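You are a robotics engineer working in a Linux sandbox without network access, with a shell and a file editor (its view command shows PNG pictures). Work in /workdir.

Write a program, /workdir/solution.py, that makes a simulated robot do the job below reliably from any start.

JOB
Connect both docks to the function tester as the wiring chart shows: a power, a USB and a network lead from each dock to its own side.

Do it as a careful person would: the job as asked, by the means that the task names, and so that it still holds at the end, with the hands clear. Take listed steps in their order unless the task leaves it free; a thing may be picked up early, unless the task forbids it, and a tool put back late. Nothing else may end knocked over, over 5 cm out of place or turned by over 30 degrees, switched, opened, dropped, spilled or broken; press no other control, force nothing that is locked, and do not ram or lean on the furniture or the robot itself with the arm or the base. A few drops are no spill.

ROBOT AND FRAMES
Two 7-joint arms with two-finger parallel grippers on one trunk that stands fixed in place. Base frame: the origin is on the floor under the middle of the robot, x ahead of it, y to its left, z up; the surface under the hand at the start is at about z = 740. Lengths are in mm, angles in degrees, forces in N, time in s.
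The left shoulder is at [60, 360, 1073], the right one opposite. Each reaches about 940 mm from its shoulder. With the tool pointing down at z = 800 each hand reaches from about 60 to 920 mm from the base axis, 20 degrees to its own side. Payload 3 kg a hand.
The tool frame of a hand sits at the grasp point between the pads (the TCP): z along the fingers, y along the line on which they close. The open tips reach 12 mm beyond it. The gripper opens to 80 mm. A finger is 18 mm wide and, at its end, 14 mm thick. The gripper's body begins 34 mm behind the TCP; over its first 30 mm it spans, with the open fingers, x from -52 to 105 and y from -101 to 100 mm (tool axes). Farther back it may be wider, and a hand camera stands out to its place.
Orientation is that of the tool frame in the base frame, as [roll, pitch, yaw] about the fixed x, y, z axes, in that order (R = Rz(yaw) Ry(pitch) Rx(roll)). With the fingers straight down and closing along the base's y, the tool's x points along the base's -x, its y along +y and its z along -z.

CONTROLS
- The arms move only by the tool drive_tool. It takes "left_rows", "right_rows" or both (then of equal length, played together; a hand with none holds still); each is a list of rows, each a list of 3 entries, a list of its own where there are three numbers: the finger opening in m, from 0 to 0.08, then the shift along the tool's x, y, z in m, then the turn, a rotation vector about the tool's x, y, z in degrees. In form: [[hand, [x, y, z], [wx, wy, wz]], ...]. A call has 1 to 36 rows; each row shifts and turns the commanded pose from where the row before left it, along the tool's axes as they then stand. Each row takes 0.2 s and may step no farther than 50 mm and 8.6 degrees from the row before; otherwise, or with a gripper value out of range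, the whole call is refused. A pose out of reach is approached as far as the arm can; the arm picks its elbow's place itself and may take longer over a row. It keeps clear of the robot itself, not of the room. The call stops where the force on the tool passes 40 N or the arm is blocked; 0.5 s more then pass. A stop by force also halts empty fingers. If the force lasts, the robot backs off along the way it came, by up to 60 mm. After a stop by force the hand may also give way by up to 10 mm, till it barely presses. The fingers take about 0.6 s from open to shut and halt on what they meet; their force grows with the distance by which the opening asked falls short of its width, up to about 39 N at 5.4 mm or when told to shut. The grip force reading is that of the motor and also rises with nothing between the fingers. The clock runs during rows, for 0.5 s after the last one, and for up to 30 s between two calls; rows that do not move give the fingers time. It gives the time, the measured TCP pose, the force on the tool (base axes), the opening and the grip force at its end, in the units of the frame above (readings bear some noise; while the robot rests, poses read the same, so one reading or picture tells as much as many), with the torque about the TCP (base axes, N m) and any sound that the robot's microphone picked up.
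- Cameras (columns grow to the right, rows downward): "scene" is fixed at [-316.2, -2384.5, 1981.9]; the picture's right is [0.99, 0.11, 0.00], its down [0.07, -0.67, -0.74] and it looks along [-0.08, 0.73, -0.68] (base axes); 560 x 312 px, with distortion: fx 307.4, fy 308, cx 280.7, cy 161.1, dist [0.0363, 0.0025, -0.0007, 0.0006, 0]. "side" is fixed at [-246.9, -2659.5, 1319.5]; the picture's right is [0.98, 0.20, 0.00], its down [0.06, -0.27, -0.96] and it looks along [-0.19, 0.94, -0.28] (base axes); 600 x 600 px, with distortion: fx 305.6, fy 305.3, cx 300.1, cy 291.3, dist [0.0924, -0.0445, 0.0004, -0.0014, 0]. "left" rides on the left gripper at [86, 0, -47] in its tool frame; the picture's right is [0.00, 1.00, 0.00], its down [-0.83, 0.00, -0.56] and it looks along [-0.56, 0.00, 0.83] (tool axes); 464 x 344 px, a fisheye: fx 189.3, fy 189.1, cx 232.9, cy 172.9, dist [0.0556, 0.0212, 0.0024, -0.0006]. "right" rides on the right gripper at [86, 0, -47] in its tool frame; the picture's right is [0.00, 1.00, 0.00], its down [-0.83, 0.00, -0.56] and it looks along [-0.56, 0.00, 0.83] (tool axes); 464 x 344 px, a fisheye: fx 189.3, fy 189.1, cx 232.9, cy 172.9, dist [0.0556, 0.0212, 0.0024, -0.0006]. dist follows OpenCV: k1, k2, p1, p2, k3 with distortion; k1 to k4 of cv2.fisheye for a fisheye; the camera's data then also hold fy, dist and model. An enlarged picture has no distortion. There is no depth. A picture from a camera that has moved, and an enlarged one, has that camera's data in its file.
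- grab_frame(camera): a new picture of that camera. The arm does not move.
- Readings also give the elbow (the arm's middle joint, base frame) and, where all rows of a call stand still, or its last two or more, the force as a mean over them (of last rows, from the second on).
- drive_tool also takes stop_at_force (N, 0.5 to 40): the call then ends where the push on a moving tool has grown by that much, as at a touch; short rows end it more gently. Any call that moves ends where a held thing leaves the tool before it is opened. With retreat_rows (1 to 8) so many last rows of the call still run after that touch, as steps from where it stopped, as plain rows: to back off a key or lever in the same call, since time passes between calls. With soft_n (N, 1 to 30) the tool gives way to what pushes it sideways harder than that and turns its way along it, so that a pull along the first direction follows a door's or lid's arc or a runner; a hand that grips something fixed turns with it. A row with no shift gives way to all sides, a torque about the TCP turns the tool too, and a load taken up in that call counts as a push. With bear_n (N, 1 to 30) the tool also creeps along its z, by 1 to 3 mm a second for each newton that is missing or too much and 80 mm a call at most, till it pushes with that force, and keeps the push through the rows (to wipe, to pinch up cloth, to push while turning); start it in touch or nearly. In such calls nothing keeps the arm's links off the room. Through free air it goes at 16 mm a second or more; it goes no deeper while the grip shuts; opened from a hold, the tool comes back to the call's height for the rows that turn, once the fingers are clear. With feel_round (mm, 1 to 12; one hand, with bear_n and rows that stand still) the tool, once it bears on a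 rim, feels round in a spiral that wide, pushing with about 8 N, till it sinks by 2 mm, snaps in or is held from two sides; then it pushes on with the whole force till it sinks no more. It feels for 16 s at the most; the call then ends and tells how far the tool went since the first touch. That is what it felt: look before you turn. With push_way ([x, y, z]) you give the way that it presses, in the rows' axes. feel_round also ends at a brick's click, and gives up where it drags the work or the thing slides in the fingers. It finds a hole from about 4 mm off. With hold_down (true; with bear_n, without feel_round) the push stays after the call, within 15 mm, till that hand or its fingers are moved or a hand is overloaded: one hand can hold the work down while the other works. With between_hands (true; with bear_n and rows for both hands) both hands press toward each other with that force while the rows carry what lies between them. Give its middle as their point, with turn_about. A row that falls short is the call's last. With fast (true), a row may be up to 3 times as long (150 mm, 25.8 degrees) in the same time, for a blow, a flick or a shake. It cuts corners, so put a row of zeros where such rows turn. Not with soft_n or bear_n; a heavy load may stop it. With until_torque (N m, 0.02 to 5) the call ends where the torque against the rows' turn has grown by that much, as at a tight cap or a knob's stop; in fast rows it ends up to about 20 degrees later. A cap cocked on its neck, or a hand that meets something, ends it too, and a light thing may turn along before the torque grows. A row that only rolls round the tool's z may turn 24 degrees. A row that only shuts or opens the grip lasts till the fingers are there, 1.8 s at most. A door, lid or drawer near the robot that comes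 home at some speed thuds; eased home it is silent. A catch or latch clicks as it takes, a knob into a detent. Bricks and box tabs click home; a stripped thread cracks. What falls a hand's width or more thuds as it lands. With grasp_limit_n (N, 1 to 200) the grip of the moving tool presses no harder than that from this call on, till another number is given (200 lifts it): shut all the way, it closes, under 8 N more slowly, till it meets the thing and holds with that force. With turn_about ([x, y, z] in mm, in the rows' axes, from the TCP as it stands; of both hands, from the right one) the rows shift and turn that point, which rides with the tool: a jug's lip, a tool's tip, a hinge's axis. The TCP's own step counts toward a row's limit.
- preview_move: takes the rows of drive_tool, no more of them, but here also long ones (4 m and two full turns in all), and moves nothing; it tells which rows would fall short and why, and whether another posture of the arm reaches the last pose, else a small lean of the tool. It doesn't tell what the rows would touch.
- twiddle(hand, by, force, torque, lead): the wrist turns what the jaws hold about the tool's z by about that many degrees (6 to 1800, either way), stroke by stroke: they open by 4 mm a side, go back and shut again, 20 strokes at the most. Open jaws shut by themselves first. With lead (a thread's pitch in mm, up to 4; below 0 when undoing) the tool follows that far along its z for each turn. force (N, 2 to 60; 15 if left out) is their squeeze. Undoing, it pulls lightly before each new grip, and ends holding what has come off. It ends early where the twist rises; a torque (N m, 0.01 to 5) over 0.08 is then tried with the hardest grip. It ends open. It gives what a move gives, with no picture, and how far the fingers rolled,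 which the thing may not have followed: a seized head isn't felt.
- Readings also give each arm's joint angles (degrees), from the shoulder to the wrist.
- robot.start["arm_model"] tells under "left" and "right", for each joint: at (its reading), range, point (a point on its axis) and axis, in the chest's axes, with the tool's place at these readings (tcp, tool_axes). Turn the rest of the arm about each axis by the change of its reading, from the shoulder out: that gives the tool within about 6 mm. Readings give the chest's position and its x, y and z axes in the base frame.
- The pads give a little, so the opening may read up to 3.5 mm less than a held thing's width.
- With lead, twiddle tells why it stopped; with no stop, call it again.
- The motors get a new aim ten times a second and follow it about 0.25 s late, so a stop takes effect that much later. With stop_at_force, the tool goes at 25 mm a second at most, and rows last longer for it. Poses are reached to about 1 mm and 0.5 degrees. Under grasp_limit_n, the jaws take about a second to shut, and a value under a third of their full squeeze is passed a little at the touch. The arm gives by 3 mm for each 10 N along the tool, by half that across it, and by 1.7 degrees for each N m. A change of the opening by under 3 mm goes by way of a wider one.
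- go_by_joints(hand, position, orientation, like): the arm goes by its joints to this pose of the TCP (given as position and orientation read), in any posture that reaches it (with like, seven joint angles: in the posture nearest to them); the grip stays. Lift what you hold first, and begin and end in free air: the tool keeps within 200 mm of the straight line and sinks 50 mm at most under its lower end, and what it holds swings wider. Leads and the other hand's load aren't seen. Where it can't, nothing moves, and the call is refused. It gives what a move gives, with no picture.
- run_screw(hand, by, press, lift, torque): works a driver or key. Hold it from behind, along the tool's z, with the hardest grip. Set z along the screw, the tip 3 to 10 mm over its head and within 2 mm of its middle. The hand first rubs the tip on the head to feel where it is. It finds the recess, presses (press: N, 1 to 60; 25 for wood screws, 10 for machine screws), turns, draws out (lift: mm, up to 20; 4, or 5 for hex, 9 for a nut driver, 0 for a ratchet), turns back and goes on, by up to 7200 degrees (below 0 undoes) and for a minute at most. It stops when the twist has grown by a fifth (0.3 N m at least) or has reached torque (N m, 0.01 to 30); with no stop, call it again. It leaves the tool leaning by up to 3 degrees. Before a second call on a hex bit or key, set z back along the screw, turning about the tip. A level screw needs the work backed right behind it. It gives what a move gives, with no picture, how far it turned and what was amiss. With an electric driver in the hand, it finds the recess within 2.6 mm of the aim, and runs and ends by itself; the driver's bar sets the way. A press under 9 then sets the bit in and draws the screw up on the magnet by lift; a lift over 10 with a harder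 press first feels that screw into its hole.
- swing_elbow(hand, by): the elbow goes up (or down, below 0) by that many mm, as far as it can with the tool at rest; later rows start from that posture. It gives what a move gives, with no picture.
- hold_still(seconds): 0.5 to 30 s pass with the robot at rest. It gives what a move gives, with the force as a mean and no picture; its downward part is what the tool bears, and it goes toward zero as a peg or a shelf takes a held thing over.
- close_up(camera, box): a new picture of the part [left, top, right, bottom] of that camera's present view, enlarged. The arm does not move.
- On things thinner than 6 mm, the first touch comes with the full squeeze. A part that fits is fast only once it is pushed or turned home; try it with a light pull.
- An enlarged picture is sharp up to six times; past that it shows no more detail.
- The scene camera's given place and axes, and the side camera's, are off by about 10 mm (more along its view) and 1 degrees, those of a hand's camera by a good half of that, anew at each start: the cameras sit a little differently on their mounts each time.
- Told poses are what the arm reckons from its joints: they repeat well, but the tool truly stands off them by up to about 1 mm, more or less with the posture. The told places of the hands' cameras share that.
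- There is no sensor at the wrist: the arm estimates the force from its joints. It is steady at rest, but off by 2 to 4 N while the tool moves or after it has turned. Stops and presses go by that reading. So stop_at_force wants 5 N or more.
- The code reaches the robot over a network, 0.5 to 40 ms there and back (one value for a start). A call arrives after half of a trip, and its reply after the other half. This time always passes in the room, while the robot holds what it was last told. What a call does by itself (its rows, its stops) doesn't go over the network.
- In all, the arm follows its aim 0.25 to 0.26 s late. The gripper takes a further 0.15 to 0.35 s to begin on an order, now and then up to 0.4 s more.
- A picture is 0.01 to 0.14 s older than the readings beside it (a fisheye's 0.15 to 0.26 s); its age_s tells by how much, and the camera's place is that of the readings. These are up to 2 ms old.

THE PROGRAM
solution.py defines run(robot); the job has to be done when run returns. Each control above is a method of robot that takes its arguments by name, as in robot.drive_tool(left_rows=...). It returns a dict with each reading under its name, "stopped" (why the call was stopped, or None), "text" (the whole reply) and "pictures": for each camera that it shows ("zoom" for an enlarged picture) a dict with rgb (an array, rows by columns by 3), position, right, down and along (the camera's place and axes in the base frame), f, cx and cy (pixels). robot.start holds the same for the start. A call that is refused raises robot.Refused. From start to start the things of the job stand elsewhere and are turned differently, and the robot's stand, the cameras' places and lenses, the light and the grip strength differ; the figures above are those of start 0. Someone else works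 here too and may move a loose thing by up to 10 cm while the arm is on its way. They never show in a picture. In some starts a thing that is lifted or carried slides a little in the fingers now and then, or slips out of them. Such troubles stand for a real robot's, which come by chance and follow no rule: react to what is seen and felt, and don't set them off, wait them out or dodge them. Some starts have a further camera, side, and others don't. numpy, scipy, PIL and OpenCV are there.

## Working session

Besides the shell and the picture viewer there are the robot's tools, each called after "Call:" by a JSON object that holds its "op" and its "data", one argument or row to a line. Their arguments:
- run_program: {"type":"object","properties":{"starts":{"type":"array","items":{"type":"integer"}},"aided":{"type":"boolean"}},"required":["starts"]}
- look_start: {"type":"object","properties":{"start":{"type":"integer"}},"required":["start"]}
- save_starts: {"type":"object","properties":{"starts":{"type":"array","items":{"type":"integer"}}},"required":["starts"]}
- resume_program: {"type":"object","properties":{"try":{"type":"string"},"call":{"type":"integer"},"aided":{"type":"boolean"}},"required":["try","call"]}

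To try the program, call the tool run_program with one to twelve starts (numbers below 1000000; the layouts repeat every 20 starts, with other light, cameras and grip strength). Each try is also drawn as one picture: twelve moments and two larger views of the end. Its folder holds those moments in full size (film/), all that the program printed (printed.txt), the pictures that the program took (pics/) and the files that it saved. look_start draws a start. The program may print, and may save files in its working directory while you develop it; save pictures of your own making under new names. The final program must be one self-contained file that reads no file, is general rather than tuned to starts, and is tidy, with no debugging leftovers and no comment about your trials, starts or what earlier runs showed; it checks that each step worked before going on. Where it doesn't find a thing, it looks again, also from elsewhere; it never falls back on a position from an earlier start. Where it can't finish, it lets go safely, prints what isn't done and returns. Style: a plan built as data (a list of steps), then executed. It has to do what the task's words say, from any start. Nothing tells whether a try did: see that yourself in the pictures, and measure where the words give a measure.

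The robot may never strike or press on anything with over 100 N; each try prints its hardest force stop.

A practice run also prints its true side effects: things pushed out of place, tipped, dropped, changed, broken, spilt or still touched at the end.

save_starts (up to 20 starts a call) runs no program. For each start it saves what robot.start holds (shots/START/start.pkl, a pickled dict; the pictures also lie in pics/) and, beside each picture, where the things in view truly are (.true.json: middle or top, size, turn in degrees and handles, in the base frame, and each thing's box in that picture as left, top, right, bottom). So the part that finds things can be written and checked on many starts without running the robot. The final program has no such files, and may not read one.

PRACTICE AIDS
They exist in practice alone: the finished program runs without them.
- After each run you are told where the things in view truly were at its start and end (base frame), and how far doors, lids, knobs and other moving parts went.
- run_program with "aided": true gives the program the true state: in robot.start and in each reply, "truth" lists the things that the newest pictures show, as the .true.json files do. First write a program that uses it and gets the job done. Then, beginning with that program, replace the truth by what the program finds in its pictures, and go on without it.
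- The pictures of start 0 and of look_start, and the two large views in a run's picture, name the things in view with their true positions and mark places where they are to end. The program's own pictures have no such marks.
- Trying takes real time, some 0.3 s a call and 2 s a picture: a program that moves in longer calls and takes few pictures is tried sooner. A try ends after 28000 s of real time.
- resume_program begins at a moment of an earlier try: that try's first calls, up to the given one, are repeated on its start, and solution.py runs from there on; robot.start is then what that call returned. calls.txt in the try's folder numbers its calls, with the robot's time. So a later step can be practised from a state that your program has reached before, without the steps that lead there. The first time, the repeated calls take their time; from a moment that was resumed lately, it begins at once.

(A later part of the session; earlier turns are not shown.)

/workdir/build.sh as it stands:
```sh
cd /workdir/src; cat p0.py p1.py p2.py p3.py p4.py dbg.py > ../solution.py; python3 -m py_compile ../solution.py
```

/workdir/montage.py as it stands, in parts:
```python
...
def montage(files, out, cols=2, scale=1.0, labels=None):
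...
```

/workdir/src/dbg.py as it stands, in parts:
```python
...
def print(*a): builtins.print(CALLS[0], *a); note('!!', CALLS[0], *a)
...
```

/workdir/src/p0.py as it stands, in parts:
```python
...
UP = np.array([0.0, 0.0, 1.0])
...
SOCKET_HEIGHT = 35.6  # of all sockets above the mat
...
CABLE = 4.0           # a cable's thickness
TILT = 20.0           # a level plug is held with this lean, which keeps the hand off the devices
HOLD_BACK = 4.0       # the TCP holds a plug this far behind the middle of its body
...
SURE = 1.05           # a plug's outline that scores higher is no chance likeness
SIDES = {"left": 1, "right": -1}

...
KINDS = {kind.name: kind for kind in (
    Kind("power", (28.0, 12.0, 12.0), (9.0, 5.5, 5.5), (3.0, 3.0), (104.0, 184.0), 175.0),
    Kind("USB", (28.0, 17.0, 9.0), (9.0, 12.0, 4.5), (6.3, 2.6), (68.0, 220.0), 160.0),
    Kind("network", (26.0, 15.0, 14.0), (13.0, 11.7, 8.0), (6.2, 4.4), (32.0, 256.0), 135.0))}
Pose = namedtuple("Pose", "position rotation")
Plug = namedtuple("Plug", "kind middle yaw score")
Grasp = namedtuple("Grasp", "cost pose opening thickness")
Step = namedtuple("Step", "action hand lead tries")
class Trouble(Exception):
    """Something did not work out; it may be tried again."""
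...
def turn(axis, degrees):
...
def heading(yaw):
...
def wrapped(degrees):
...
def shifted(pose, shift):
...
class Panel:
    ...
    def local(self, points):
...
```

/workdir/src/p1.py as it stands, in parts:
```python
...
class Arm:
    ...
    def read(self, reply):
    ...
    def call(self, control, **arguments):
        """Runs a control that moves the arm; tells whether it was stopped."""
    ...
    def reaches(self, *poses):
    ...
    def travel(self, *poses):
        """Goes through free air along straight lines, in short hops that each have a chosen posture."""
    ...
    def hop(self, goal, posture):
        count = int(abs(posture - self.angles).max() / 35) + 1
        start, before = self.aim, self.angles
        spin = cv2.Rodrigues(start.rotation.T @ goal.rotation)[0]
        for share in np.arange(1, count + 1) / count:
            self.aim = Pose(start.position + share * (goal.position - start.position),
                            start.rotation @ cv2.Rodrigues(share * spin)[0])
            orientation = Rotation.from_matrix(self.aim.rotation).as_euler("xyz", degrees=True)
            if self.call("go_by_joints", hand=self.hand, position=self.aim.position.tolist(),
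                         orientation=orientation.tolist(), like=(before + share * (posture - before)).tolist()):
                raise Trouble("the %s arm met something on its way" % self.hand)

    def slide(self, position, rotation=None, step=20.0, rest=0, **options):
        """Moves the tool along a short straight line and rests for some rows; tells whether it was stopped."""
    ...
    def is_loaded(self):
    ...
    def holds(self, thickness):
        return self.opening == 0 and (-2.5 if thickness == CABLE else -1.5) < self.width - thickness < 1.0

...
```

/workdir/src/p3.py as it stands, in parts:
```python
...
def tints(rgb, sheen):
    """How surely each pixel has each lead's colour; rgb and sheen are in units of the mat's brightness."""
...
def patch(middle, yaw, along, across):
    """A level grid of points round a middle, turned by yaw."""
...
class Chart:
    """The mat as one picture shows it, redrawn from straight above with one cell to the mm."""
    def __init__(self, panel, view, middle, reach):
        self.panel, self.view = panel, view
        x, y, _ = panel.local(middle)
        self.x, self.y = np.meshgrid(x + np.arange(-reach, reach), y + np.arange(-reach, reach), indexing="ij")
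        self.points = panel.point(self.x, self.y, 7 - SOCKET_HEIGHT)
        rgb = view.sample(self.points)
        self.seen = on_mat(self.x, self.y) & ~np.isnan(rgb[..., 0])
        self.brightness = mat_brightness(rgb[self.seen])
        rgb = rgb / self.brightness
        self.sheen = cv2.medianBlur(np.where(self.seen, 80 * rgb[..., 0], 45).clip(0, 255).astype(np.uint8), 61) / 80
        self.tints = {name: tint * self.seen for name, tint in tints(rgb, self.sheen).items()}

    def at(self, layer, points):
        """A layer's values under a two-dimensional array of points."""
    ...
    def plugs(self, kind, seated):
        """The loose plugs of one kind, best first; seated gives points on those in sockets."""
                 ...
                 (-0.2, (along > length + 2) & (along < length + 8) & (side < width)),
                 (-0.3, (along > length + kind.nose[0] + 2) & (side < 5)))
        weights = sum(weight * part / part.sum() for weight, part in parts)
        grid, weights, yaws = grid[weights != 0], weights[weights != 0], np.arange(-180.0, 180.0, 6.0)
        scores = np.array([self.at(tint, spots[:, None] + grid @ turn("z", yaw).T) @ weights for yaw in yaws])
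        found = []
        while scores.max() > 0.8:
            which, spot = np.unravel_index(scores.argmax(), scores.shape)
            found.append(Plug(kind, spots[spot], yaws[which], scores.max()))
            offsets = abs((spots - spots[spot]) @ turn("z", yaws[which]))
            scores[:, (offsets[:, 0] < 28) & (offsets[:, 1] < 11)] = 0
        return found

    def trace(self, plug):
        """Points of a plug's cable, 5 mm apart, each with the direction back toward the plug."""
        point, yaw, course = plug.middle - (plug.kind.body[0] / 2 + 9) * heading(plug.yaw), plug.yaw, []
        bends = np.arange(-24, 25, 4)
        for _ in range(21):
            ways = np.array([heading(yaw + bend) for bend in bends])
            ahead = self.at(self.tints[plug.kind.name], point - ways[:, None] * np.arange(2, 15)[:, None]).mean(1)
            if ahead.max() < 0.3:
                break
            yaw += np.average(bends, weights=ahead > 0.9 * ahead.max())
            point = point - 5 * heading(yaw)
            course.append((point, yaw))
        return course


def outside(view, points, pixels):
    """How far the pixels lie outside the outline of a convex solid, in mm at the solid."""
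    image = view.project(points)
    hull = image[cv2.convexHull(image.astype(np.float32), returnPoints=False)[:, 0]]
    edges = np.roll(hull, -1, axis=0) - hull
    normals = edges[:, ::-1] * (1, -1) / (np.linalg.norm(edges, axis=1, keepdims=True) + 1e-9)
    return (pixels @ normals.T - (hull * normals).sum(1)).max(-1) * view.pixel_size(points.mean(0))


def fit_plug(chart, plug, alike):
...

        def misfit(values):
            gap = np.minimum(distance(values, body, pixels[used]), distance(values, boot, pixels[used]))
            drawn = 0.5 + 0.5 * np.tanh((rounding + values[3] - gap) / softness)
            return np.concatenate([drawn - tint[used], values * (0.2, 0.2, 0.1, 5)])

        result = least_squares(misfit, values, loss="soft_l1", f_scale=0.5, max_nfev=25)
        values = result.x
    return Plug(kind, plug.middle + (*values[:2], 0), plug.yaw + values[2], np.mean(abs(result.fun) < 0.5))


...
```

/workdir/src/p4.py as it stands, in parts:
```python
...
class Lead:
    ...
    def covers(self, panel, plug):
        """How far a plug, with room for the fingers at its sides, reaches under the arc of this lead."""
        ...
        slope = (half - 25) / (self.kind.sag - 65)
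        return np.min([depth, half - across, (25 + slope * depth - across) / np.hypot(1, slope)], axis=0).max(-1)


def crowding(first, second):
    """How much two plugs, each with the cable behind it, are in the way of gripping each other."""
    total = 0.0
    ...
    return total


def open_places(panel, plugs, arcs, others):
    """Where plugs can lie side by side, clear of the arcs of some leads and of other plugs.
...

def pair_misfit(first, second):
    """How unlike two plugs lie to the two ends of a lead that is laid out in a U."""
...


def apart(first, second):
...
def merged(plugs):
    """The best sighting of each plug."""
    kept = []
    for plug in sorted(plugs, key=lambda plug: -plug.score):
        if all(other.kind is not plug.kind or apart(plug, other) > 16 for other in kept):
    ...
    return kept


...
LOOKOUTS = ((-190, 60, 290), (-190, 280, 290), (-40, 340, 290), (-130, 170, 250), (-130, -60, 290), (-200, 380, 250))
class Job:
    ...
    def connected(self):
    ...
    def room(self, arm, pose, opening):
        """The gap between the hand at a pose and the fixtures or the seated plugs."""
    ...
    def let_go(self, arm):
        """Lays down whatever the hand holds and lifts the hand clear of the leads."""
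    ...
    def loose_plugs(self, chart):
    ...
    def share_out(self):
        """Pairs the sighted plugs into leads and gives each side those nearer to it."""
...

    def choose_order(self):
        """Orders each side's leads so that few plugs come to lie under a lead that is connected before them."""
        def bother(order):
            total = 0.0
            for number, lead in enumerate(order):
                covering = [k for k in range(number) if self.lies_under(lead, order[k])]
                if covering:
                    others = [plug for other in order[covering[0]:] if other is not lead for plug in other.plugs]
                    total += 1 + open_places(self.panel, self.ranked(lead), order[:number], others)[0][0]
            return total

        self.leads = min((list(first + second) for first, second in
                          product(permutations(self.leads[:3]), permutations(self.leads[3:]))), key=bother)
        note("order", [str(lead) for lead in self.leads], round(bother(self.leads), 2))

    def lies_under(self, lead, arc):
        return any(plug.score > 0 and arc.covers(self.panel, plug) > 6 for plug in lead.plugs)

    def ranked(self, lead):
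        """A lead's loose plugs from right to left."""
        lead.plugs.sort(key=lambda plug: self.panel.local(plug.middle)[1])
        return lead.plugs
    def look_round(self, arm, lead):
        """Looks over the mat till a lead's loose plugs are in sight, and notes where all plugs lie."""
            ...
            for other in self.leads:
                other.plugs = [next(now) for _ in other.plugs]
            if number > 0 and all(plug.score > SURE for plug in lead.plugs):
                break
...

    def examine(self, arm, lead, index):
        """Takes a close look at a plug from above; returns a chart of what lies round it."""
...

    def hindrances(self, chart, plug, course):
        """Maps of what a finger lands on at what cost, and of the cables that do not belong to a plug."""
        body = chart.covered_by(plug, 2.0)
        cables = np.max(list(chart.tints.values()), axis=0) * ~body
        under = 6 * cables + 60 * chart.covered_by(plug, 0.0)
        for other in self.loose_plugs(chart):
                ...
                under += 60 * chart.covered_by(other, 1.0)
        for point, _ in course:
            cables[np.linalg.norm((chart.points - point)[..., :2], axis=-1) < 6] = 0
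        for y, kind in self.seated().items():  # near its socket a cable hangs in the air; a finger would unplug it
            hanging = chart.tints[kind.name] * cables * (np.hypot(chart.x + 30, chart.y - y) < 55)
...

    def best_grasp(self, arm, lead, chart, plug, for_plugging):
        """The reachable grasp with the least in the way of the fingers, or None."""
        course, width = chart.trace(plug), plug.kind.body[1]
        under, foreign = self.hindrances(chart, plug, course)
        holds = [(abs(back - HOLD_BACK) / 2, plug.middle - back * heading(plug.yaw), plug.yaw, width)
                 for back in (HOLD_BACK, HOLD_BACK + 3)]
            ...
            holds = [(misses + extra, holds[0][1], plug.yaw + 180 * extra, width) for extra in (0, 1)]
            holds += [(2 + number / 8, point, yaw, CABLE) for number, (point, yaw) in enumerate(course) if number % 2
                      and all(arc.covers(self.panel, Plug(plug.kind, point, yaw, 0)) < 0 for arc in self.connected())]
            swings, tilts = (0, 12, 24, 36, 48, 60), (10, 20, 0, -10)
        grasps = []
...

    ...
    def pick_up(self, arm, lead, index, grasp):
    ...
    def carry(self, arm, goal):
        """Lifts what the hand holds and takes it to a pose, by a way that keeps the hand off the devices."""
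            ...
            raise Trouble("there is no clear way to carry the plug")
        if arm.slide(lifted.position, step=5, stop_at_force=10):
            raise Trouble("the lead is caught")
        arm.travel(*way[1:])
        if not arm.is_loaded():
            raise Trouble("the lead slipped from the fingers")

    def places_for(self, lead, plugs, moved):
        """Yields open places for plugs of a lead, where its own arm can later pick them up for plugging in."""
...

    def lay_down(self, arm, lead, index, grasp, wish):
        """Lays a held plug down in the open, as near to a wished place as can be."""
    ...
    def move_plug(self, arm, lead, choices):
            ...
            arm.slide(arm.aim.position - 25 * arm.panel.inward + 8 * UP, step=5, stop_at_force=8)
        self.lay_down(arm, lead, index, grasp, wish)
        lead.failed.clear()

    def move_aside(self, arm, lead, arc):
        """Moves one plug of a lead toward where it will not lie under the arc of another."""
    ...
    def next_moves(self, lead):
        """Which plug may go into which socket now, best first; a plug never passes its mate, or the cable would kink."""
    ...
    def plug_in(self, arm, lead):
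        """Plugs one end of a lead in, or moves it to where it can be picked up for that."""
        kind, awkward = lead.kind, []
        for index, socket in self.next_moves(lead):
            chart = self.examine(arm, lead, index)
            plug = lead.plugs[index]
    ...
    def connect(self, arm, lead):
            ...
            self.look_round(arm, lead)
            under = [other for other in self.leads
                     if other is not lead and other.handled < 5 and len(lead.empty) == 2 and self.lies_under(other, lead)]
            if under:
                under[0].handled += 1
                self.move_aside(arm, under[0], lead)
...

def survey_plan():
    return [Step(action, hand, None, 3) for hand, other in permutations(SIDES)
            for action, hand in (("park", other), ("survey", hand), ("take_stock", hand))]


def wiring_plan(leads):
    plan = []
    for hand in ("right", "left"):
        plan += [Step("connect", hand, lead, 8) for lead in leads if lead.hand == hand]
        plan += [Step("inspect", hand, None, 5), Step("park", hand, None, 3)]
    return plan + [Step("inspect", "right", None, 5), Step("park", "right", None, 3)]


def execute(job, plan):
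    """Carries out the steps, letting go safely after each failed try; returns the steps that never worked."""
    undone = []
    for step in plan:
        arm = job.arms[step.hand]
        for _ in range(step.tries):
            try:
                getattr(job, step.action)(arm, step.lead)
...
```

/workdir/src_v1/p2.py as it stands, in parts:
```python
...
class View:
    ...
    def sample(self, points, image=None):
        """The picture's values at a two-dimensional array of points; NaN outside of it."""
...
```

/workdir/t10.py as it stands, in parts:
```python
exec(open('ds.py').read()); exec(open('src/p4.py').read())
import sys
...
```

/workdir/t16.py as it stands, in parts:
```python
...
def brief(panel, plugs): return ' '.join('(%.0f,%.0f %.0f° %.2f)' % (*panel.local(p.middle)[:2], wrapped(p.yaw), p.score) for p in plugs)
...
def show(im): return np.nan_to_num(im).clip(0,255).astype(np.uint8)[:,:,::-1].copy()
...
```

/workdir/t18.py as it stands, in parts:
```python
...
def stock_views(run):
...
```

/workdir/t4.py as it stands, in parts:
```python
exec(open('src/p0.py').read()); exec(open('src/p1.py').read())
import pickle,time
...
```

```bash
cd /workdir && cp -r src src_v3 && python3 - <<'E'
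import re
p=open('src/p3.py').read()
old=p[p.index('    def trace(self, plug):'):p.index('def outside(view')]
new='''    def traced(self, plug):
        """The plug with the course of its cable, which is followed under other cables too."""
        own = self.tints[plug.kind.name]
        guide = np.maximum(own, 0.4 * self.cables)
        point, yaw, course = plug.middle - (plug.kind.body[0] / 2 + 4) * heading(plug.yaw), plug.yaw, []
        bends = np.arange(-24, 25, 3)
        while len(course) < 50:
            ways = np.array([heading(yaw + bend) for bend in bends])
            ahead = self.at(guide, point - ways[:, None] * np.arange(2, 15)[:, None]).mean(1) - (bends / 90) ** 2
            if ahead.max() < 0.25 or (len(course) > 8 and max(link.shown for link in course[-8:]) < 0.5):
                break
            yaw += np.average(bends, weights=ahead > 0.93 * ahead.max())
            point = point - LINK * heading(yaw)
            across = self.at(own, patch(point, yaw, np.arange(-2.5, 2.6, 0.5), np.arange(-3.5, 3.6, 0.5)))
            course.append(Link(point, yaw, across.sum(0).min() * 0.5 / CABLE))
        while course and course[-1].shown < 0.5:
            course.pop()
        return plug._replace(course=course)


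def crossings(plug, other):
    """Where a plug's cable crosses that of another: the link's number, and whether it lies on top there."""
    if min(len(plug.course), len(other.course)) < 2:
        return []
    first, second = (np.array([complex(*link.point[:2]) for link in one.course]) for one in (plug, other))
    one, two, gap = np.diff(first)[:, None], np.diff(second), second[:-1] - first[:-1, None]
    skew = (one.conj() * two).imag + 1e-9
    shares = (gap.conj() * two).imag / skew, (gap.conj() * one).imag / skew
    found = []
    for places in np.argwhere(np.all([(share >= 0) & (share < 1) for share in shares], axis=0)):
        mine, theirs = (min(link.shown for link in one.course[max(place - 1, 0):place + 3])
                        for one, place in zip((plug, other), places))
        found.append((places[0], mine > theirs, round(mine, 2), round(theirs, 2)))
    return found


'''
p=p.replace(old,new)
p=p.replace('''for name, tint in tints(rgb, self.sheen).items()}
''','''for name, tint in tints(rgb, self.sheen).items()}
        self.cables = np.max(list(self.tints.values()), axis=0)
''')
p=p.replace('found.append(Plug(kind, spots[spot], yaws[which], scores.max()))','found.append(self.traced(Plug(kind, spots[spot], yaws[which], scores.max())))')
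p=p.replace('''    return Plug(kind, plug.middle + (*values[:2], 0), plug.yaw + values[2], np.mean(abs(result.fun) < 0.5))''','''    return chart.traced(Plug(kind, plug.middle + (*values[:2], 0), plug.yaw + values[2], np.mean(abs(result.fun) < 0.5)))''')
open('src/p3.py','w').write(p)
p=open('src/p0.py').read()
p=p.replace('Plug = namedtuple("Plug", "kind middle yaw score")','Plug = namedtuple("Plug", "kind middle yaw score course", defaults=((),))\nLink = namedtuple("Link", "point yaw shown")  # of a cable; yaw points back to the plug, shown is the visible share')
p=p.replace("TILT = 20.0 ","LINK = 5.0            # the step in which a cable is traced\nTILT = 20.0 ")
open('src/p0.py','w').write(p)
p=open('src/p4.py').read()
p=p.replace("key=lambda plug: -plug.score):","key=lambda plug: -min(plug.score, 1.3) - len(plug.course) / 500):")
open('src/p4.py','w').write(p)
E
cat > t19.py <<'E'
from t18 import *
def note(*a): pass
import t16; t16.note=note
def stock(run):
    job,vs=stock_views(run); charts=[]
    for k,(arm,v) in enumerate(vs):
        x,y,_=LOOKOUTS[k%3]
        c=Chart(arm.panel,v,arm.panel.point(x+60,arm.side*y,-SOCKET_HEIGHT),220); charts.append(c)
        job.sightings=merged(job.sightings+[p for p in job.loose_plugs(c) if p.score>0.95])
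    job.share_out(); return job,charts
def mosaic(job,charts,s=1.3):
    yy,xx=np.meshgrid(np.arange(400,-400,-s),np.arange(70,-310,-s)); pts=job.panel.point(xx,yy,7-SOCKET_HEIGHT)
    im=np.zeros(pts.shape); best=np.full(xx.shape,1e9)
    for c in charts:
        a=c.view.sample(pts); d=np.linalg.norm(pts-c.view.origin,axis=-1)+1e10*np.isnan(a[...,0]); m=d<best; im[m]=a[m]; best[m]=d[m]
    px=lambda p:(int(round((400-job.panel.local(p)[1])/s)),int(round((70-job.panel.local(p)[0])/s)))
    return show(im),px
if __name__=='__main__':
    ims=[];labs=[]
    for run in sys.argv[1:]:
        job,charts=stock(run); im,px=mosaic(job,charts)
        print(run,[len(p.course) for l in job.leads for p in l.plugs])
        for l in job.leads:
            for p in l.plugs:
                for k in p.course: cv2.circle(im,px(k.point),1,(255,0,255) if k.shown>.5 else (0,0,0),-1)
        for a,b in combinations(job.leads,2):
            c=[[(int(i),'+' if t else '-',float(m),float(h)) for i,t,m,h in crossings(p,q)] for p in a.plugs for q in b.plugs]
            if any(c): print('   ',a,'/',b,' | '.join(' '.join('%d%s(%.1f,%.1f)'%x for x in cc) for cc in c))
        ims.append(im); labs.append(run)
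    montage(ims,'v/a.png',2,1,labs)
E
python3 t19.py 018_start16 018_start14 018_start6 018_start1 018_start0 018_start2 017_start3 017_start4
```

```text
018_start16 [50, 50, 50, 47, 22, 22, 50, 50, 50, 50, 50, 50]
    right USB lead / left power lead 15-(0.0,1.2) 27+(0.7,0.0) | 15-(0.0,1.2) 27+(0.7,0.0) | 36+(0.7,0.0) | 36+(0.7,0.0)
018_start14 [50, 50, 50, 50, 50, 50, 50, 50, 25, 19, 24, 23]
    right USB lead / left power lead 38-(0.0,1.1) 45+(0.7,0.0) | 38-(0.0,1.0) 45+(0.7,0.0) | 18+(0.7,0.0) 24-(0.0,1.1) | 18+(0.7,0.0) 24-(0.0,1.1)
018_start6 [50, 50, 28, 27, 50, 50, 50, 50, 50, 50, 50, 50]
    right power lead / right network lead 7-(0.0,1.2) 38-(0.0,1.1) | 20-(0.0,1.1) 38-(0.0,1.1) | 13+(1.1,0.0) 25-(0.0,1.1) | 13+(1.1,0.0) 25-(0.0,1.1) 43-(0.0,1.1)
    right USB lead / left power lead  |  | 12-(0.0,1.0) | 12-(0.0,1.1)
018_start1 [50, 50, 50, 50, 50, 50, 50, 50, 50, 39, 50, 50]
    left USB lead / left network lead 10-(0.0,1.2) 24-(0.0,1.1) 30+(0.7,0.0) 43+(0.8,0.0) | 24-(0.0,1.1) 30+(0.7,0.0) 43+(0.8,0.0) | 20+(0.8,0.0) 34+(0.7,0.0) | 20+(0.8,0.0) 33+(0.8,0.0)
018_start0 [26, 26, 29, 28, 50, 50, 50, 50, 50, 50, 18, 16]
    left power lead / left network lead 39-(0.0,1.2) |  | 24-(0.0,1.3) | 
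018_start2 [50, 50, 50, 50, 50, 50, 50, 50, 26, 24, 50, 50]
    left power lead / left network lead 9-(0.0,1.1) | 9-(0.0,1.1) |  | 
017_start3 [15, 14, 50, 50, 36, 22, 50, 50, 50, 50, 17, 16]
    right power lead / right USB lead 2-(0.0,0.8) | 2-(0.0,0.8) |  | 
017_start4 [50, 50, 50, 50, 50, 50, 50, 50, 25, 25, 27, 26]
    right power lead / right network lead 37+(1.0,0.0) | 37+(1.0,0.0) | 25+(1.0,0.0) | 25+(1.0,0.0)
    left power lead / left network lead 27-(0.0,1.1) |  | 36-(0.0,1.1) | 
```

View /workdir/v/a.png

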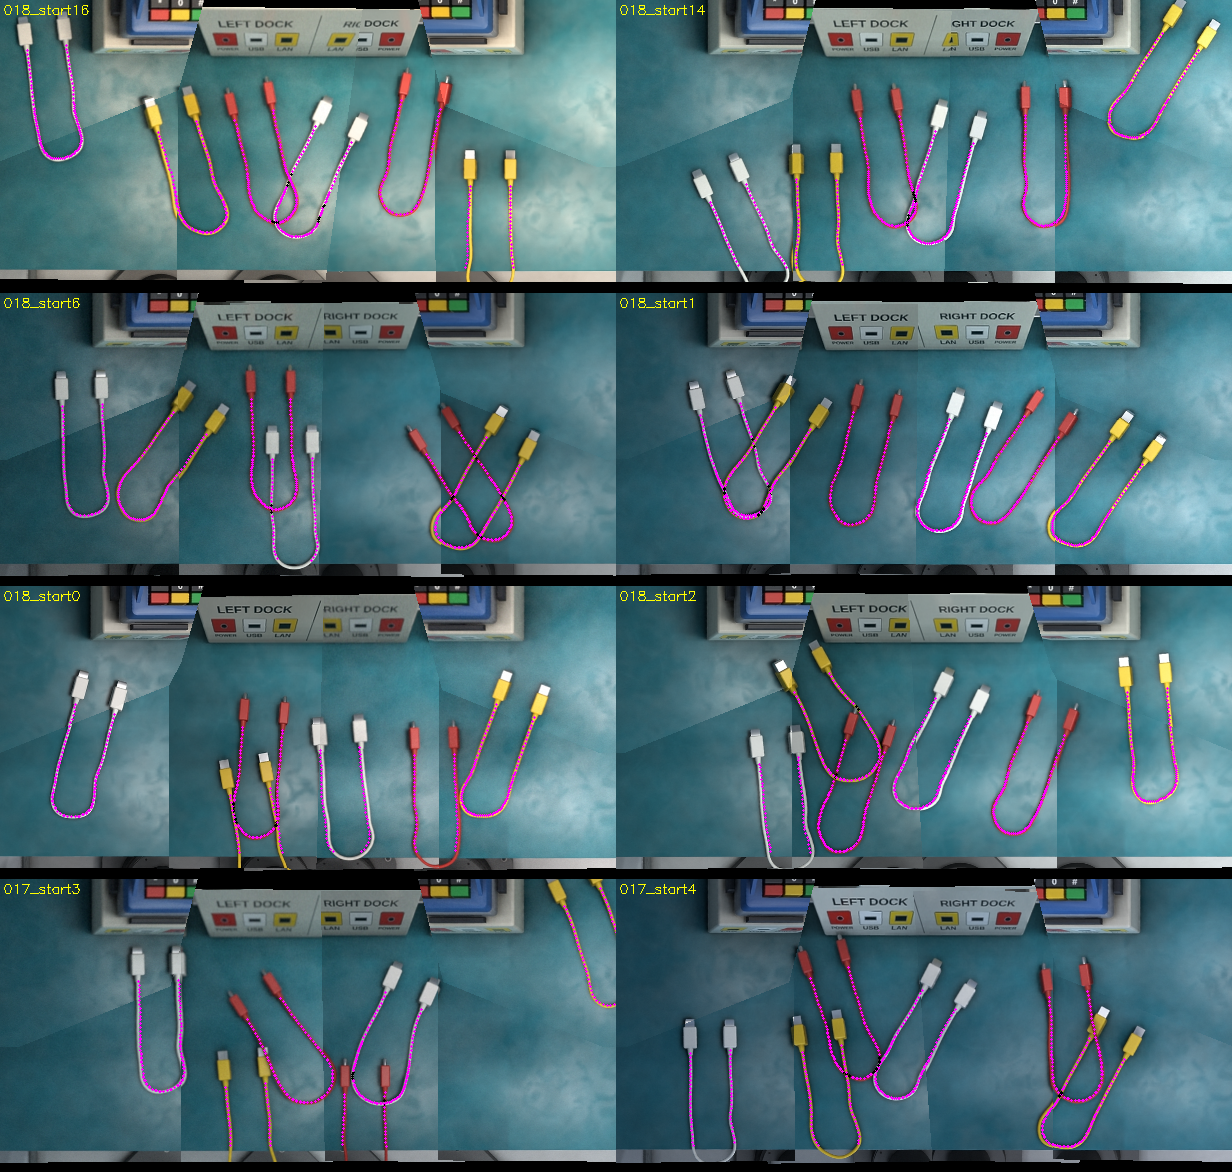

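```bash
cd /workdir && python3 - <<'E'
def sub(f,*pairs):
    p=open(f).read()
    for a,b in pairs:
        assert p.count(a)==1,(f,a,p.count(a))
        p=p.replace(a,b)
    open(f,'w').write(p)
p=open('src/p3.py').read()
old=p[p.index('def crossings('):p.index('def outside(view')]
sub('src/p3.py',(old,'''def crossings(plug, other):
    """Where a plug's cable crosses that of another, the nearest place first."""
    if min(len(plug.course), len(other.course)) < 2:
        return []
    first, second = (np.array([complex(*link.point[:2]) for link in one.course]) for one in (plug, other))
    one, two, gap = np.diff(first)[:, None], np.diff(second), second[:-1] - first[:-1, None]
    skew = (one.conj() * two).imag + 1e-9
    shares = (gap.conj() * two).imag / skew, (gap.conj() * one).imag / skew
    found = []
    for places in np.argwhere(np.all([(share >= 0) & (share < 1) for share in shares], axis=0)):
        mine, theirs = (min(link.shown for link in end.course[max(place - 2, 0):place + 4])
                        for end, place in zip((plug, other), places))
        if min(mine, theirs) < HIDDEN:
            found.append(Crossing(*places, mine > theirs))
    return found


'''))
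sub('src/p0.py',('Grasp = namedtuple(','Crossing = namedtuple("Crossing", "mine theirs on_top")  # with the numbers of the two cables\' links\nGrasp = namedtuple('),
 ("SIDES = {","HIDDEN = 0.35         # a cable that shows less of its width lies under another\nSIDES = {"))
sub('src/p1.py',('''        return self.opening == 0 and (-2.5 if thickness == CABLE else -1.5) < self.width - thickness < 1.0''',
'''        """Tells whether the fingers are shut on something that thick; a network plug on its side is 1 mm thinner."""
        give = 1.45 if thickness == KINDS["network"].body[1] else 2.4
        return self.opening == 0 and -give < self.width - thickness < 1.0'''),
('''            self.aim = Pose(start.position + share * (goal.position - start.position),
                            start.rotation @ cv2.Rodrigues(share * spin)[0])
            orientation = Rotation.from_matrix(self.aim.rotation).as_euler("xyz", degrees=True)
            if self.call("go_by_joints", hand=self.hand, position=self.aim.position.tolist(),
                         orientation=orientation.tolist(), like=(before + share * (posture - before)).tolist()):
                raise Trouble("the %s arm met something on its way" % self.hand)
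''','''            self.aim = pose = Pose(start.position + share * (goal.position - start.position),
                                   start.rotation @ cv2.Rodrigues(share * spin)[0])
            orientation = Rotation.from_matrix(pose.rotation).as_euler("xyz", degrees=True)
            try:
                stopped = self.call("go_by_joints", hand=self.hand, position=pose.position.tolist(),
                                    orientation=orientation.tolist(), like=(before + share * (posture - before)).tolist())
            except Trouble:
                note("  refused hop", start.position, pose.position, self.angles, posture)
                stopped = self.slide(*pose, step=8, rest=1)
            if stopped or np.linalg.norm(self.pose.position - pose.position) > 10:
                raise Trouble("the %s arm was stopped on its way" % self.hand)
'''))
p=open('src/p4.py').read()
old_order=p[p.index('    def choose_order(self):'):p.index('    def lies_under(self')]
old_lay=p[p.index('    def lay_down(self'):p.index('    def move_aside(self')]
old_plan=p[p.index('def survey_plan():'):p.index('def execute(')]
sub('src/p4.py',
('''def crowding(first, second):''','''    def lies_on(self, other):
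        return any(crossing.on_top for mine in self.plugs for theirs in other.plugs for crossing in crossings(mine, theirs))


def crowding(first, second):'''),
('''axis=0).max(-1)


    def lies_on''','''axis=0).max(-1)

    def lies_on'''),
('''def pair_misfit(''','''def places_across(plug, other, crossing, others):
    """Where a plug can lie so that its cable no longer crosses that of another plug, the best place first."""
    side = -np.sign(wrapped(plug.course[crossing.mine].yaw - other.course[crossing.theirs].yaw))
    pivot = min(crossing.mine + 4, len(plug.course) - 1)
    length = plug.kind.body[0] / 2 + LINK * (pivot + 1)
    stations = [(link.point, link.yaw) for link in other.course[:crossing.theirs]]
    stations += [(other.middle + ahead * heading(other.yaw), other.yaw) for ahead in range(-15, 60, 5)]
    places = [Plug(plug.kind, np.array([*(point + side * gap * heading(yaw + 90))[:2], plug.middle[2]]), yaw, plug.score)
              for point, yaw in stations for gap in (26, 32, 38)]

    def cost(place):
        slack = length - np.linalg.norm(place.middle - plug.course[pivot].point)
        return abs(slack) / 20 + sum(crowding(place, one) / 20 + max(0, 48 - apart(place, one)) / 8 for one in others)

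    return sorted(places, key=cost)


def pair_misfit('''),
(old_order,'''    def choose_order(self):
        """Orders the leads so that few have to be moved aside, and none is drawn from under another."""
        upper = {lead: [other for other in self.leads if other is not lead and other.lies_on(lead)] for lead in self.leads}

        def bother(order):
            total = 0.1 * (order[0].hand == "left")
            for number, lead in enumerate(order):
                touched = next((k for k in range(number) if self.lies_under(lead, order[k])), number)
                if touched < number:
                    others = [plug for other in order[touched:] if other is not lead for plug in other.plugs]
                    total += 1 + open_places(self.panel, self.ranked(lead), order[:number], others)[0][0]
                total += sum(1 if other.hand == lead.hand else 20 for other in upper[lead] if other in order[touched:])
            return total

        sides = [list(permutations(lead for lead in self.leads if lead.hand == hand)) for hand in SIDES]
        self.leads = list(min((first + second for pair in product(*sides) for first, second in permutations(pair)),
                              key=bother))
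        note("upper", {str(k): [str(o) for o in v] for k, v in upper.items() if v})
        note("order", [str(lead) for lead in self.leads], round(bother(self.leads), 2))

'''),
('''                other.plugs = [next(now) for _ in other.plugs]
''','''                other.plugs = [new if new.score or arm.side * self.panel.local(old.middle)[1] > -100 or other is lead
                               else old for old, new in zip(other.plugs, now)]
'''),
('''    def hindrances(self, chart, plug, course):''','''    def hindrances(self, chart, plug):'''),
('''        cables = np.max(list(chart.tints.values()), axis=0) * ~body
''','''        cables = chart.cables * ~body
'''),
('''        for point, _ in course:
            cables[np.linalg.norm((chart.points - point)[..., :2], axis=-1) < 6] = 0
''','''        for link in plug.course[:24]:
            cables[np.linalg.norm((chart.points - link.point)[..., :2], axis=-1) < 6] *= link.shown < HIDDEN
'''),
('''        course, width = chart.trace(plug), plug.kind.body[1]
        under, foreign = self.hindrances(chart, plug, course)
''','''        course, width = plug.course[:22], plug.kind.body[1]
        under, foreign = self.hindrances(chart, plug)
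'''),
('''            holds += [(2 + number / 8, point, yaw, CABLE) for number, (point, yaw) in enumerate(course) if number % 2
                      and all(arc.covers(self.panel, Plug(plug.kind, point, yaw, 0)) < 0 for arc in self.connected())]
''','''            on_top = all(link.shown > HIDDEN for link in course)
            for number, (point, yaw, _) in list(enumerate(course))[2::2]:
                in_arc = any(arc.covers(self.panel, Plug(plug.kind, point, yaw, 0)) > 0 for arc in self.connected())
                holds += [(2 + number / 8 + in_arc, point, yaw, CABLE)] * (on_top or not in_arc)
'''),
('''        if arm.slide(lifted.position, step=5, stop_at_force=10):
            raise Trouble("the lead is caught")
        arm.travel(*way[1:])
        if not arm.is_loaded():
            raise Trouble("the lead slipped from the fingers")
''','''        if arm.slide(lifted.position, step=5, stop_at_force=10) and arm.is_loaded():
            raise Trouble("the lead is caught")
        if arm.is_loaded():
            arm.travel(*way[1:])
        if not arm.is_loaded():
            raise Trouble("the lead slipped from the fingers")
'''),
(old_lay,'''    def places_near(self, lead, index, wish):
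        """Yields open places for a plug, turned toward the panel, those nearest to a wished place first."""
        plug = lead.plugs[index]
        askew = wrapped(plug.yaw - self.panel.yaw)
        yaw = plug.yaw - np.sign(askew) * np.clip(abs(askew) - 20, 0, 80)
        for middle, in self.places_for(lead, [plug._replace(middle=wish, yaw=yaw)], [plug]):
            yield Plug(plug.kind, middle, yaw, plug.score)

    def lay_down(self, arm, lead, index, grasp, places):
        """Lays a held plug down at the first of the places that the hand can get to."""
        plug = lead.plugs[index]
        for place in places:
            spin = turn("z", place.yaw - plug.yaw)
            goal = Pose(place.middle + spin @ (grasp.pose.position - plug.middle), spin @ grasp.pose.rotation)
            above = shifted(goal, 55 * UP)
            if self.room(arm, goal, 30) > 10 and arm.panel.local(goal.position)[0] > -270 and arm.reaches(goal, above):
                note("  lay down at", brief(arm.panel, [place]))
                self.carry(arm, above)
                lead.plugs[index] = place
                return self.let_go(arm)
        raise Trouble("there is no open place for the plug")

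    def move_plug(self, arm, lead, choices, places=None):
        """Moves a plug over the mat, by its body or else by its cable; choices are (index, chart, wished place)."""
        grasps = [(self.best_grasp(arm, lead, chart, lead.plugs[index], False), index, wish) for index, chart, wish in choices]
        grasp, index, wish = min(grasps, key=lambda choice: choice[0].cost if choice[0] else np.inf)
        if grasp is None:
            raise Trouble("the %s cannot be gripped safely" % lead)
        x, y, _ = arm.panel.local(lead.plugs[index].middle)
        note("  move", lead, brief(arm.panel, [lead.plugs[index]]), "by", grasp.thickness, "at", np.linalg.norm((grasp.pose.position - lead.plugs[index].middle)[:2]).round())
        self.pick_up(arm, lead, index, grasp)
        if grasp.thickness == CABLE and x > -60 and abs(y) < 280:  # out from under the sockets
            arm.slide(arm.aim.position - 25 * arm.panel.inward + 8 * UP, step=5, stop_at_force=8)
        self.lay_down(arm, lead, index, grasp, places or self.places_near(lead, index, wish))
        lead.failed.clear()

    def next_swap(self):
        """Where leads of the two sides are hooked into each other: the upper plug at their first crossing, or None."""
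        swaps = []
        for lead, other in permutations(self.leads, 2):
            if lead.hand != other.hand and lead.lies_on(other) and other.lies_on(lead):
                for index, plug in enumerate(lead.plugs):
                    met = [(crossing, end) for end in other.plugs for crossing in crossings(plug, end)]
                    crossing, end = min(met, key=lambda pair: 3 * pair[0].mine + pair[0].theirs, default=(None, None))
                    if crossing and crossing.on_top:
                        swaps.append((crossing.mine + crossing.theirs, lead, index, end, crossing))
        return min(swaps, key=lambda swap: swap[0])[1:] if swaps else None

    def unhook(self, arm, _):
        """Lifts plugs back over the cables they cross, till no lead of one side is hooked into one of the other."""
        for _ in range(4):
            swap = self.next_swap()
            if swap is None:
                return
            lead, index, end, crossing = swap
            others = [plug for other in self.leads for plug in other.plugs if plug is not lead.plugs[index]]
            places = places_across(lead.plugs[index], end, crossing, others)
            note("unhook", lead, crossing)
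            try:
                self.move_plug(arm, lead, [(index, self.examine(arm, lead, index), None)], places)
            finally:
                self.let_go(arm)
                self.look_round(arm, lead)

'''),
('''                self.lay_down(arm, lead, index, grasp, wish)
''','''                self.lay_down(arm, lead, index, grasp, self.places_near(lead, index, wish))
'''),
('''        kind, awkward = lead.kind, []
        for index, socket in self.next_moves(lead):
''','''        kind, awkward, moves = lead.kind, [], self.next_moves(lead)
        if len(lead.plugs) == 2 and lead.handled < 4:
            mate = 1 - moves[0][0]
            x, y, z = arm.panel.local(lead.plugs[mate].middle)
            if lead.plugs[mate].score and x > -70 and abs(y - moves[0][1]) > 230:  # it would be dragged along the sockets
                return self.move_plug(arm, lead, [(mate, self.examine(arm, lead, mate), arm.panel.point(-110, y, z))])
        for index, socket in moves:
'''),
('''            under = [other for other in self.leads
                     if other is not lead and other.handled < 5 and len(lead.empty) == 2 and self.lies_under(other, lead)]
''','''            under = [other for other in self.leads
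                     if other is not lead and other.handled < 5 and len(lead.empty) == 2 and self.lies_under(other, lead)
                     and (other.hand == lead.hand or not lead.lies_on(other))]
'''),
(old_plan,'''def survey_plan():
    return [Step(action, hand, None, 3) for hand, other in permutations(SIDES)
            for action, hand in (("park", other), ("survey", hand), ("take_stock", hand))]


def clearing_plan():
    return [Step("unhook", "right", None, 3)]


def wiring_plan(leads):
    first, second = leads[0].hand, leads[-1].hand
    plan = []
    for hand, other in ((first, second), (second, first)):
        plan += [Step("park", other, None, 3)]
        plan += [Step("connect", hand, lead, 12) for lead in leads if lead.hand == hand]
        plan += [Step("inspect", hand, None, 5)]
    return plan + [Step("park", second, None, 3), Step("inspect", first, None, 5), Step("park", first, None, 3)]


'''),
('''        job.share_out()
''','''        job.share_out()
        execute(job, clearing_plan())
'''))
E
sh build.sh && cat > t20.py <<'E'
from t19 import *
ims=[];labs=[]
for run in sys.argv[1:]:
    job,charts=stock(run); im,px=mosaic(job,charts)
    s=job.next_swap(); print(run, s and (str(s[0]),s[1],s[3]))
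    if s:
        lead,index,end,crossing=s
        pl=places_across(lead.plugs[index],end,crossing,[p for o in job.leads for p in o.plugs if p is not lead.plugs[index]])
        print('  ',brief(job.panel,[lead.plugs[index],end]),'->',brief(job.panel,pl[:3]))
        cv2.polylines(im,[np.array([px(pl[0].middle+np.array(c)@turn('z',pl[0].yaw).T) for c in ((-14,-7,0),(20,-7,0),(20,7,0),(-14,7,0))])],True,(255,0,255),1)
        ims.append(im); labs.append(run)
    t16.note=print; t0=time.time(); job.choose_order(); t16.note=note; print('   %.1fs'%(time.time()-t0))
if ims: montage(ims,'v/a.png',2,1,labs)
E
python3 t20.py 018_start16 018_start14 018_start6 018_start1 018_start0 018_start2 018_start15 018_start18 017_start3 017_start4 017_start5 017_start10 017_start11 | sed "s/ lead//g; s/np.int64//g"
```

```text
018_start16 ('left power', 1, Crossing(mine=(18), theirs=(15), on_top=np.True_))
   (-50,50 12° 1.40) (-73,-19 -24° 1.40) -> (-34,-65 -24° 1.40) (-38,-63 -24° 1.40) (-41,-68 -24° 1.40)
upper {'right USB': ['left power'], 'left power': ['right USB']}
order ['right power', 'right USB', 'right network', 'left network', 'left power', 'left USB'] 22.77
   1.3s
018_start14 ('right USB', 1, Crossing(mine=(18), theirs=(21), on_top=np.True_))
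   (-79,-22 -18° 1.38) (-58,36 12° 1.40) -> (-116,58 10° 1.38) (-111,59 10° 1.38) (-108,66 10° 1.38)
upper {'right USB': ['left power'], 'left power': ['right USB']}
order ['right power', 'right USB', 'right network', 'left network', 'left power', 'left USB'] 22.45
   1.2s
018_start6 None
upper {'right power': ['right network'], 'right USB': ['left power'], 'right network': ['right power']}
order ['left power', 'left USB', 'left network', 'right power', 'right USB', 'right network'] 6.38
   1.7s
018_start1 None
upper {'left USB': ['left network'], 'left network': ['left USB']}
order ['right power', 'right USB', 'right network', 'left network', 'left power', 'left USB'] 7.49
   1.4s
018_start0 None
upper {'left power': ['left network']}
order ['right power', 'right USB', 'right network', 'left power', 'left USB', 'left network'] 1.0
   1.2s
018_start2 None
upper {'left power': ['left network']}
order ['right power', 'right USB', 'right network', 'left network', 'left USB', 'left power'] 5.21
   1.8s
018_start15 None
upper {'left network': ['left USB']}
order ['right power', 'right USB', 'right network', 'left network', 'left power', 'left USB'] 2.61
   1.3s
018_start18 None
upper {}
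order ['right USB', 'right power', 'right network', 'left network', 'left power', 'left USB'] 4.5
   1.3s
017_start3 None
upper {'right power': ['right USB']}
order ['right USB', 'right power', 'right network', 'left power', 'left USB', 'left network'] 2.1
   0.9s
017_start4 None
upper {'right network': ['right power'], 'left power': ['left network']}
order ['right power', 'right USB', 'right network', 'left power', 'left USB', 'left network'] 6.31
   1.1s
017_start5 None
upper {'left network': ['left USB']}
order ['right power', 'right USB', 'right network', 'left network', 'left power', 'left USB'] 3.69
   0.9s
017_start10 None
upper {}
order ['right power', 'right USB', 'right network', 'left network', 'left power', 'left USB'] 1.89
   0.9s
017_start11 None
upper {}
order ['left power', 'left USB', 'left network', 'right power', 'right USB', 'right network'] 5.11
   1.1s
```

View /workdir/v/a.png

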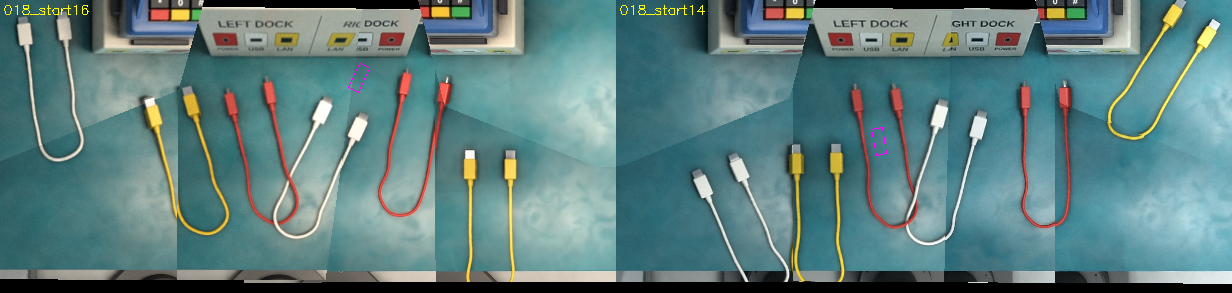

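```bash
cd /workdir && python3 pics.py 018_start18 4 0.65 131 159 187 260 && cp v/a.png v/a1.png && grep -n -A3 "move left power" runs/018_start15/log.txt | head -20; python3 pics.py 018_start15 4 0.65 320-392 && python3 -c "
import cv2,numpy as np
a,b=cv2.imread('v/a1.png'),cv2.imread('v/a.png'); w=min(a.shape[1],b.shape[1]); cv2.imwrite('v/a.png',np.vstack([a[:,:w],b[:,:w]]))"
```

```text
113:  move left power lead (-91,12 -11° 0.99) by 12.0 at 4.0
114-  grasp: cost 0.0 open 24 yaw -11 z 0.2 width 11.4
115-  lay down at [-120.  -10.] -11
116-    pic 364
--
120:  move left power lead (-81,63 -9° 0.99) by 12.0 at 4.0
121-  grasp: cost 0.0 open 24 yaw -9 z 0.1 width 11.4
122-  lay down at [-120.   40.] -9
123-    pic 390
```

View /workdir/v/a.png

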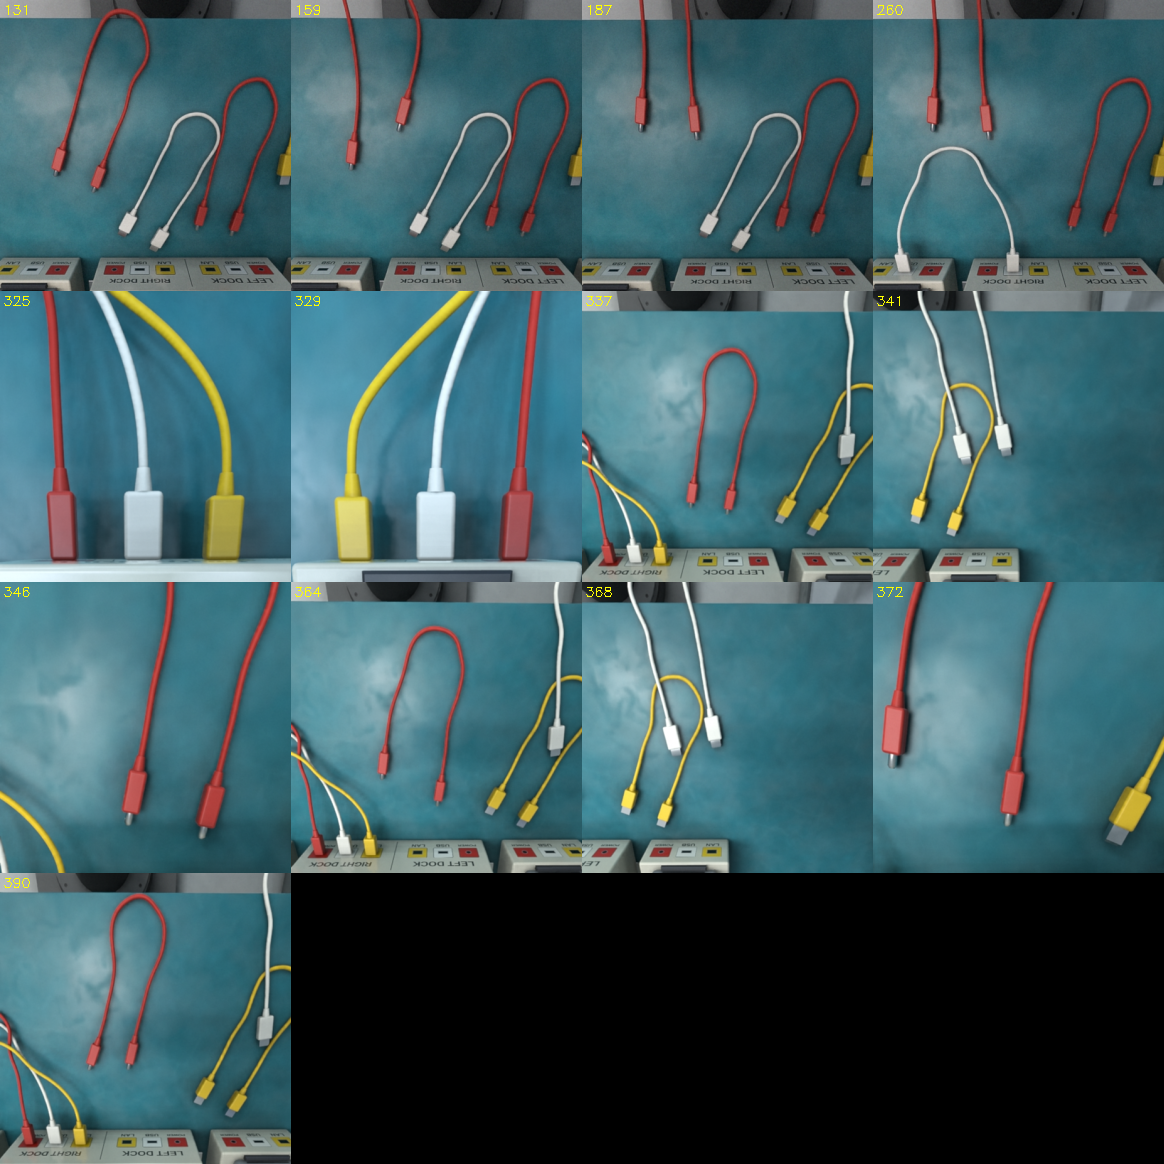

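```bash
cd /workdir && cat > ed.py <<'E'
def sub(f,*pairs):
    p=open(f).read()
    for a,b in pairs:
        assert p.count(a)==1,(f,a,p.count(a))
        p=p.replace(a,b)
    open(f,'w').write(p)
def cut(f,a,b):
    p=open(f).read(); return p[p.index(a):p.index(b)]
E
python3 - <<'E'
from ed import *
sub('src/p4.py',
('def places_across(plug,','def places_across(panel, plug,'),
('''        return abs(slack) / 20 + sum(crowding(place, one) / 20 + max(0, 48 - apart(place, one)) / 8 for one in others)
''','''        return (max(slack / 50, -slack / 15) + max(0, panel.local(place.middle)[0] + 70) / 10
                + sum(crowding(place, one) / 20 + max(0, 48 - apart(place, one)) / 8 for one in others))
'''),
('places = places_across(lead.plugs','places = places_across(arm.panel, lead.plugs'))
E
sed -i 's/pl=places_across(lead/pl=places_across(job.panel,lead/' t20.py; sh build.sh; python3 t20.py 018_start16 018_start14 | grep -- '->'
```

```text
   (-50,50 12° 1.40) (-73,-19 -24° 1.40) -> (-140,-23 -27° 1.40) (-133,-19 -27° 1.40) (-138,-17 -27° 1.40)
   (-79,-22 -18° 1.38) (-58,36 12° 1.40) -> (-116,58 10° 1.38) (-122,63 10° 1.38) (-117,64 10° 1.38)
```

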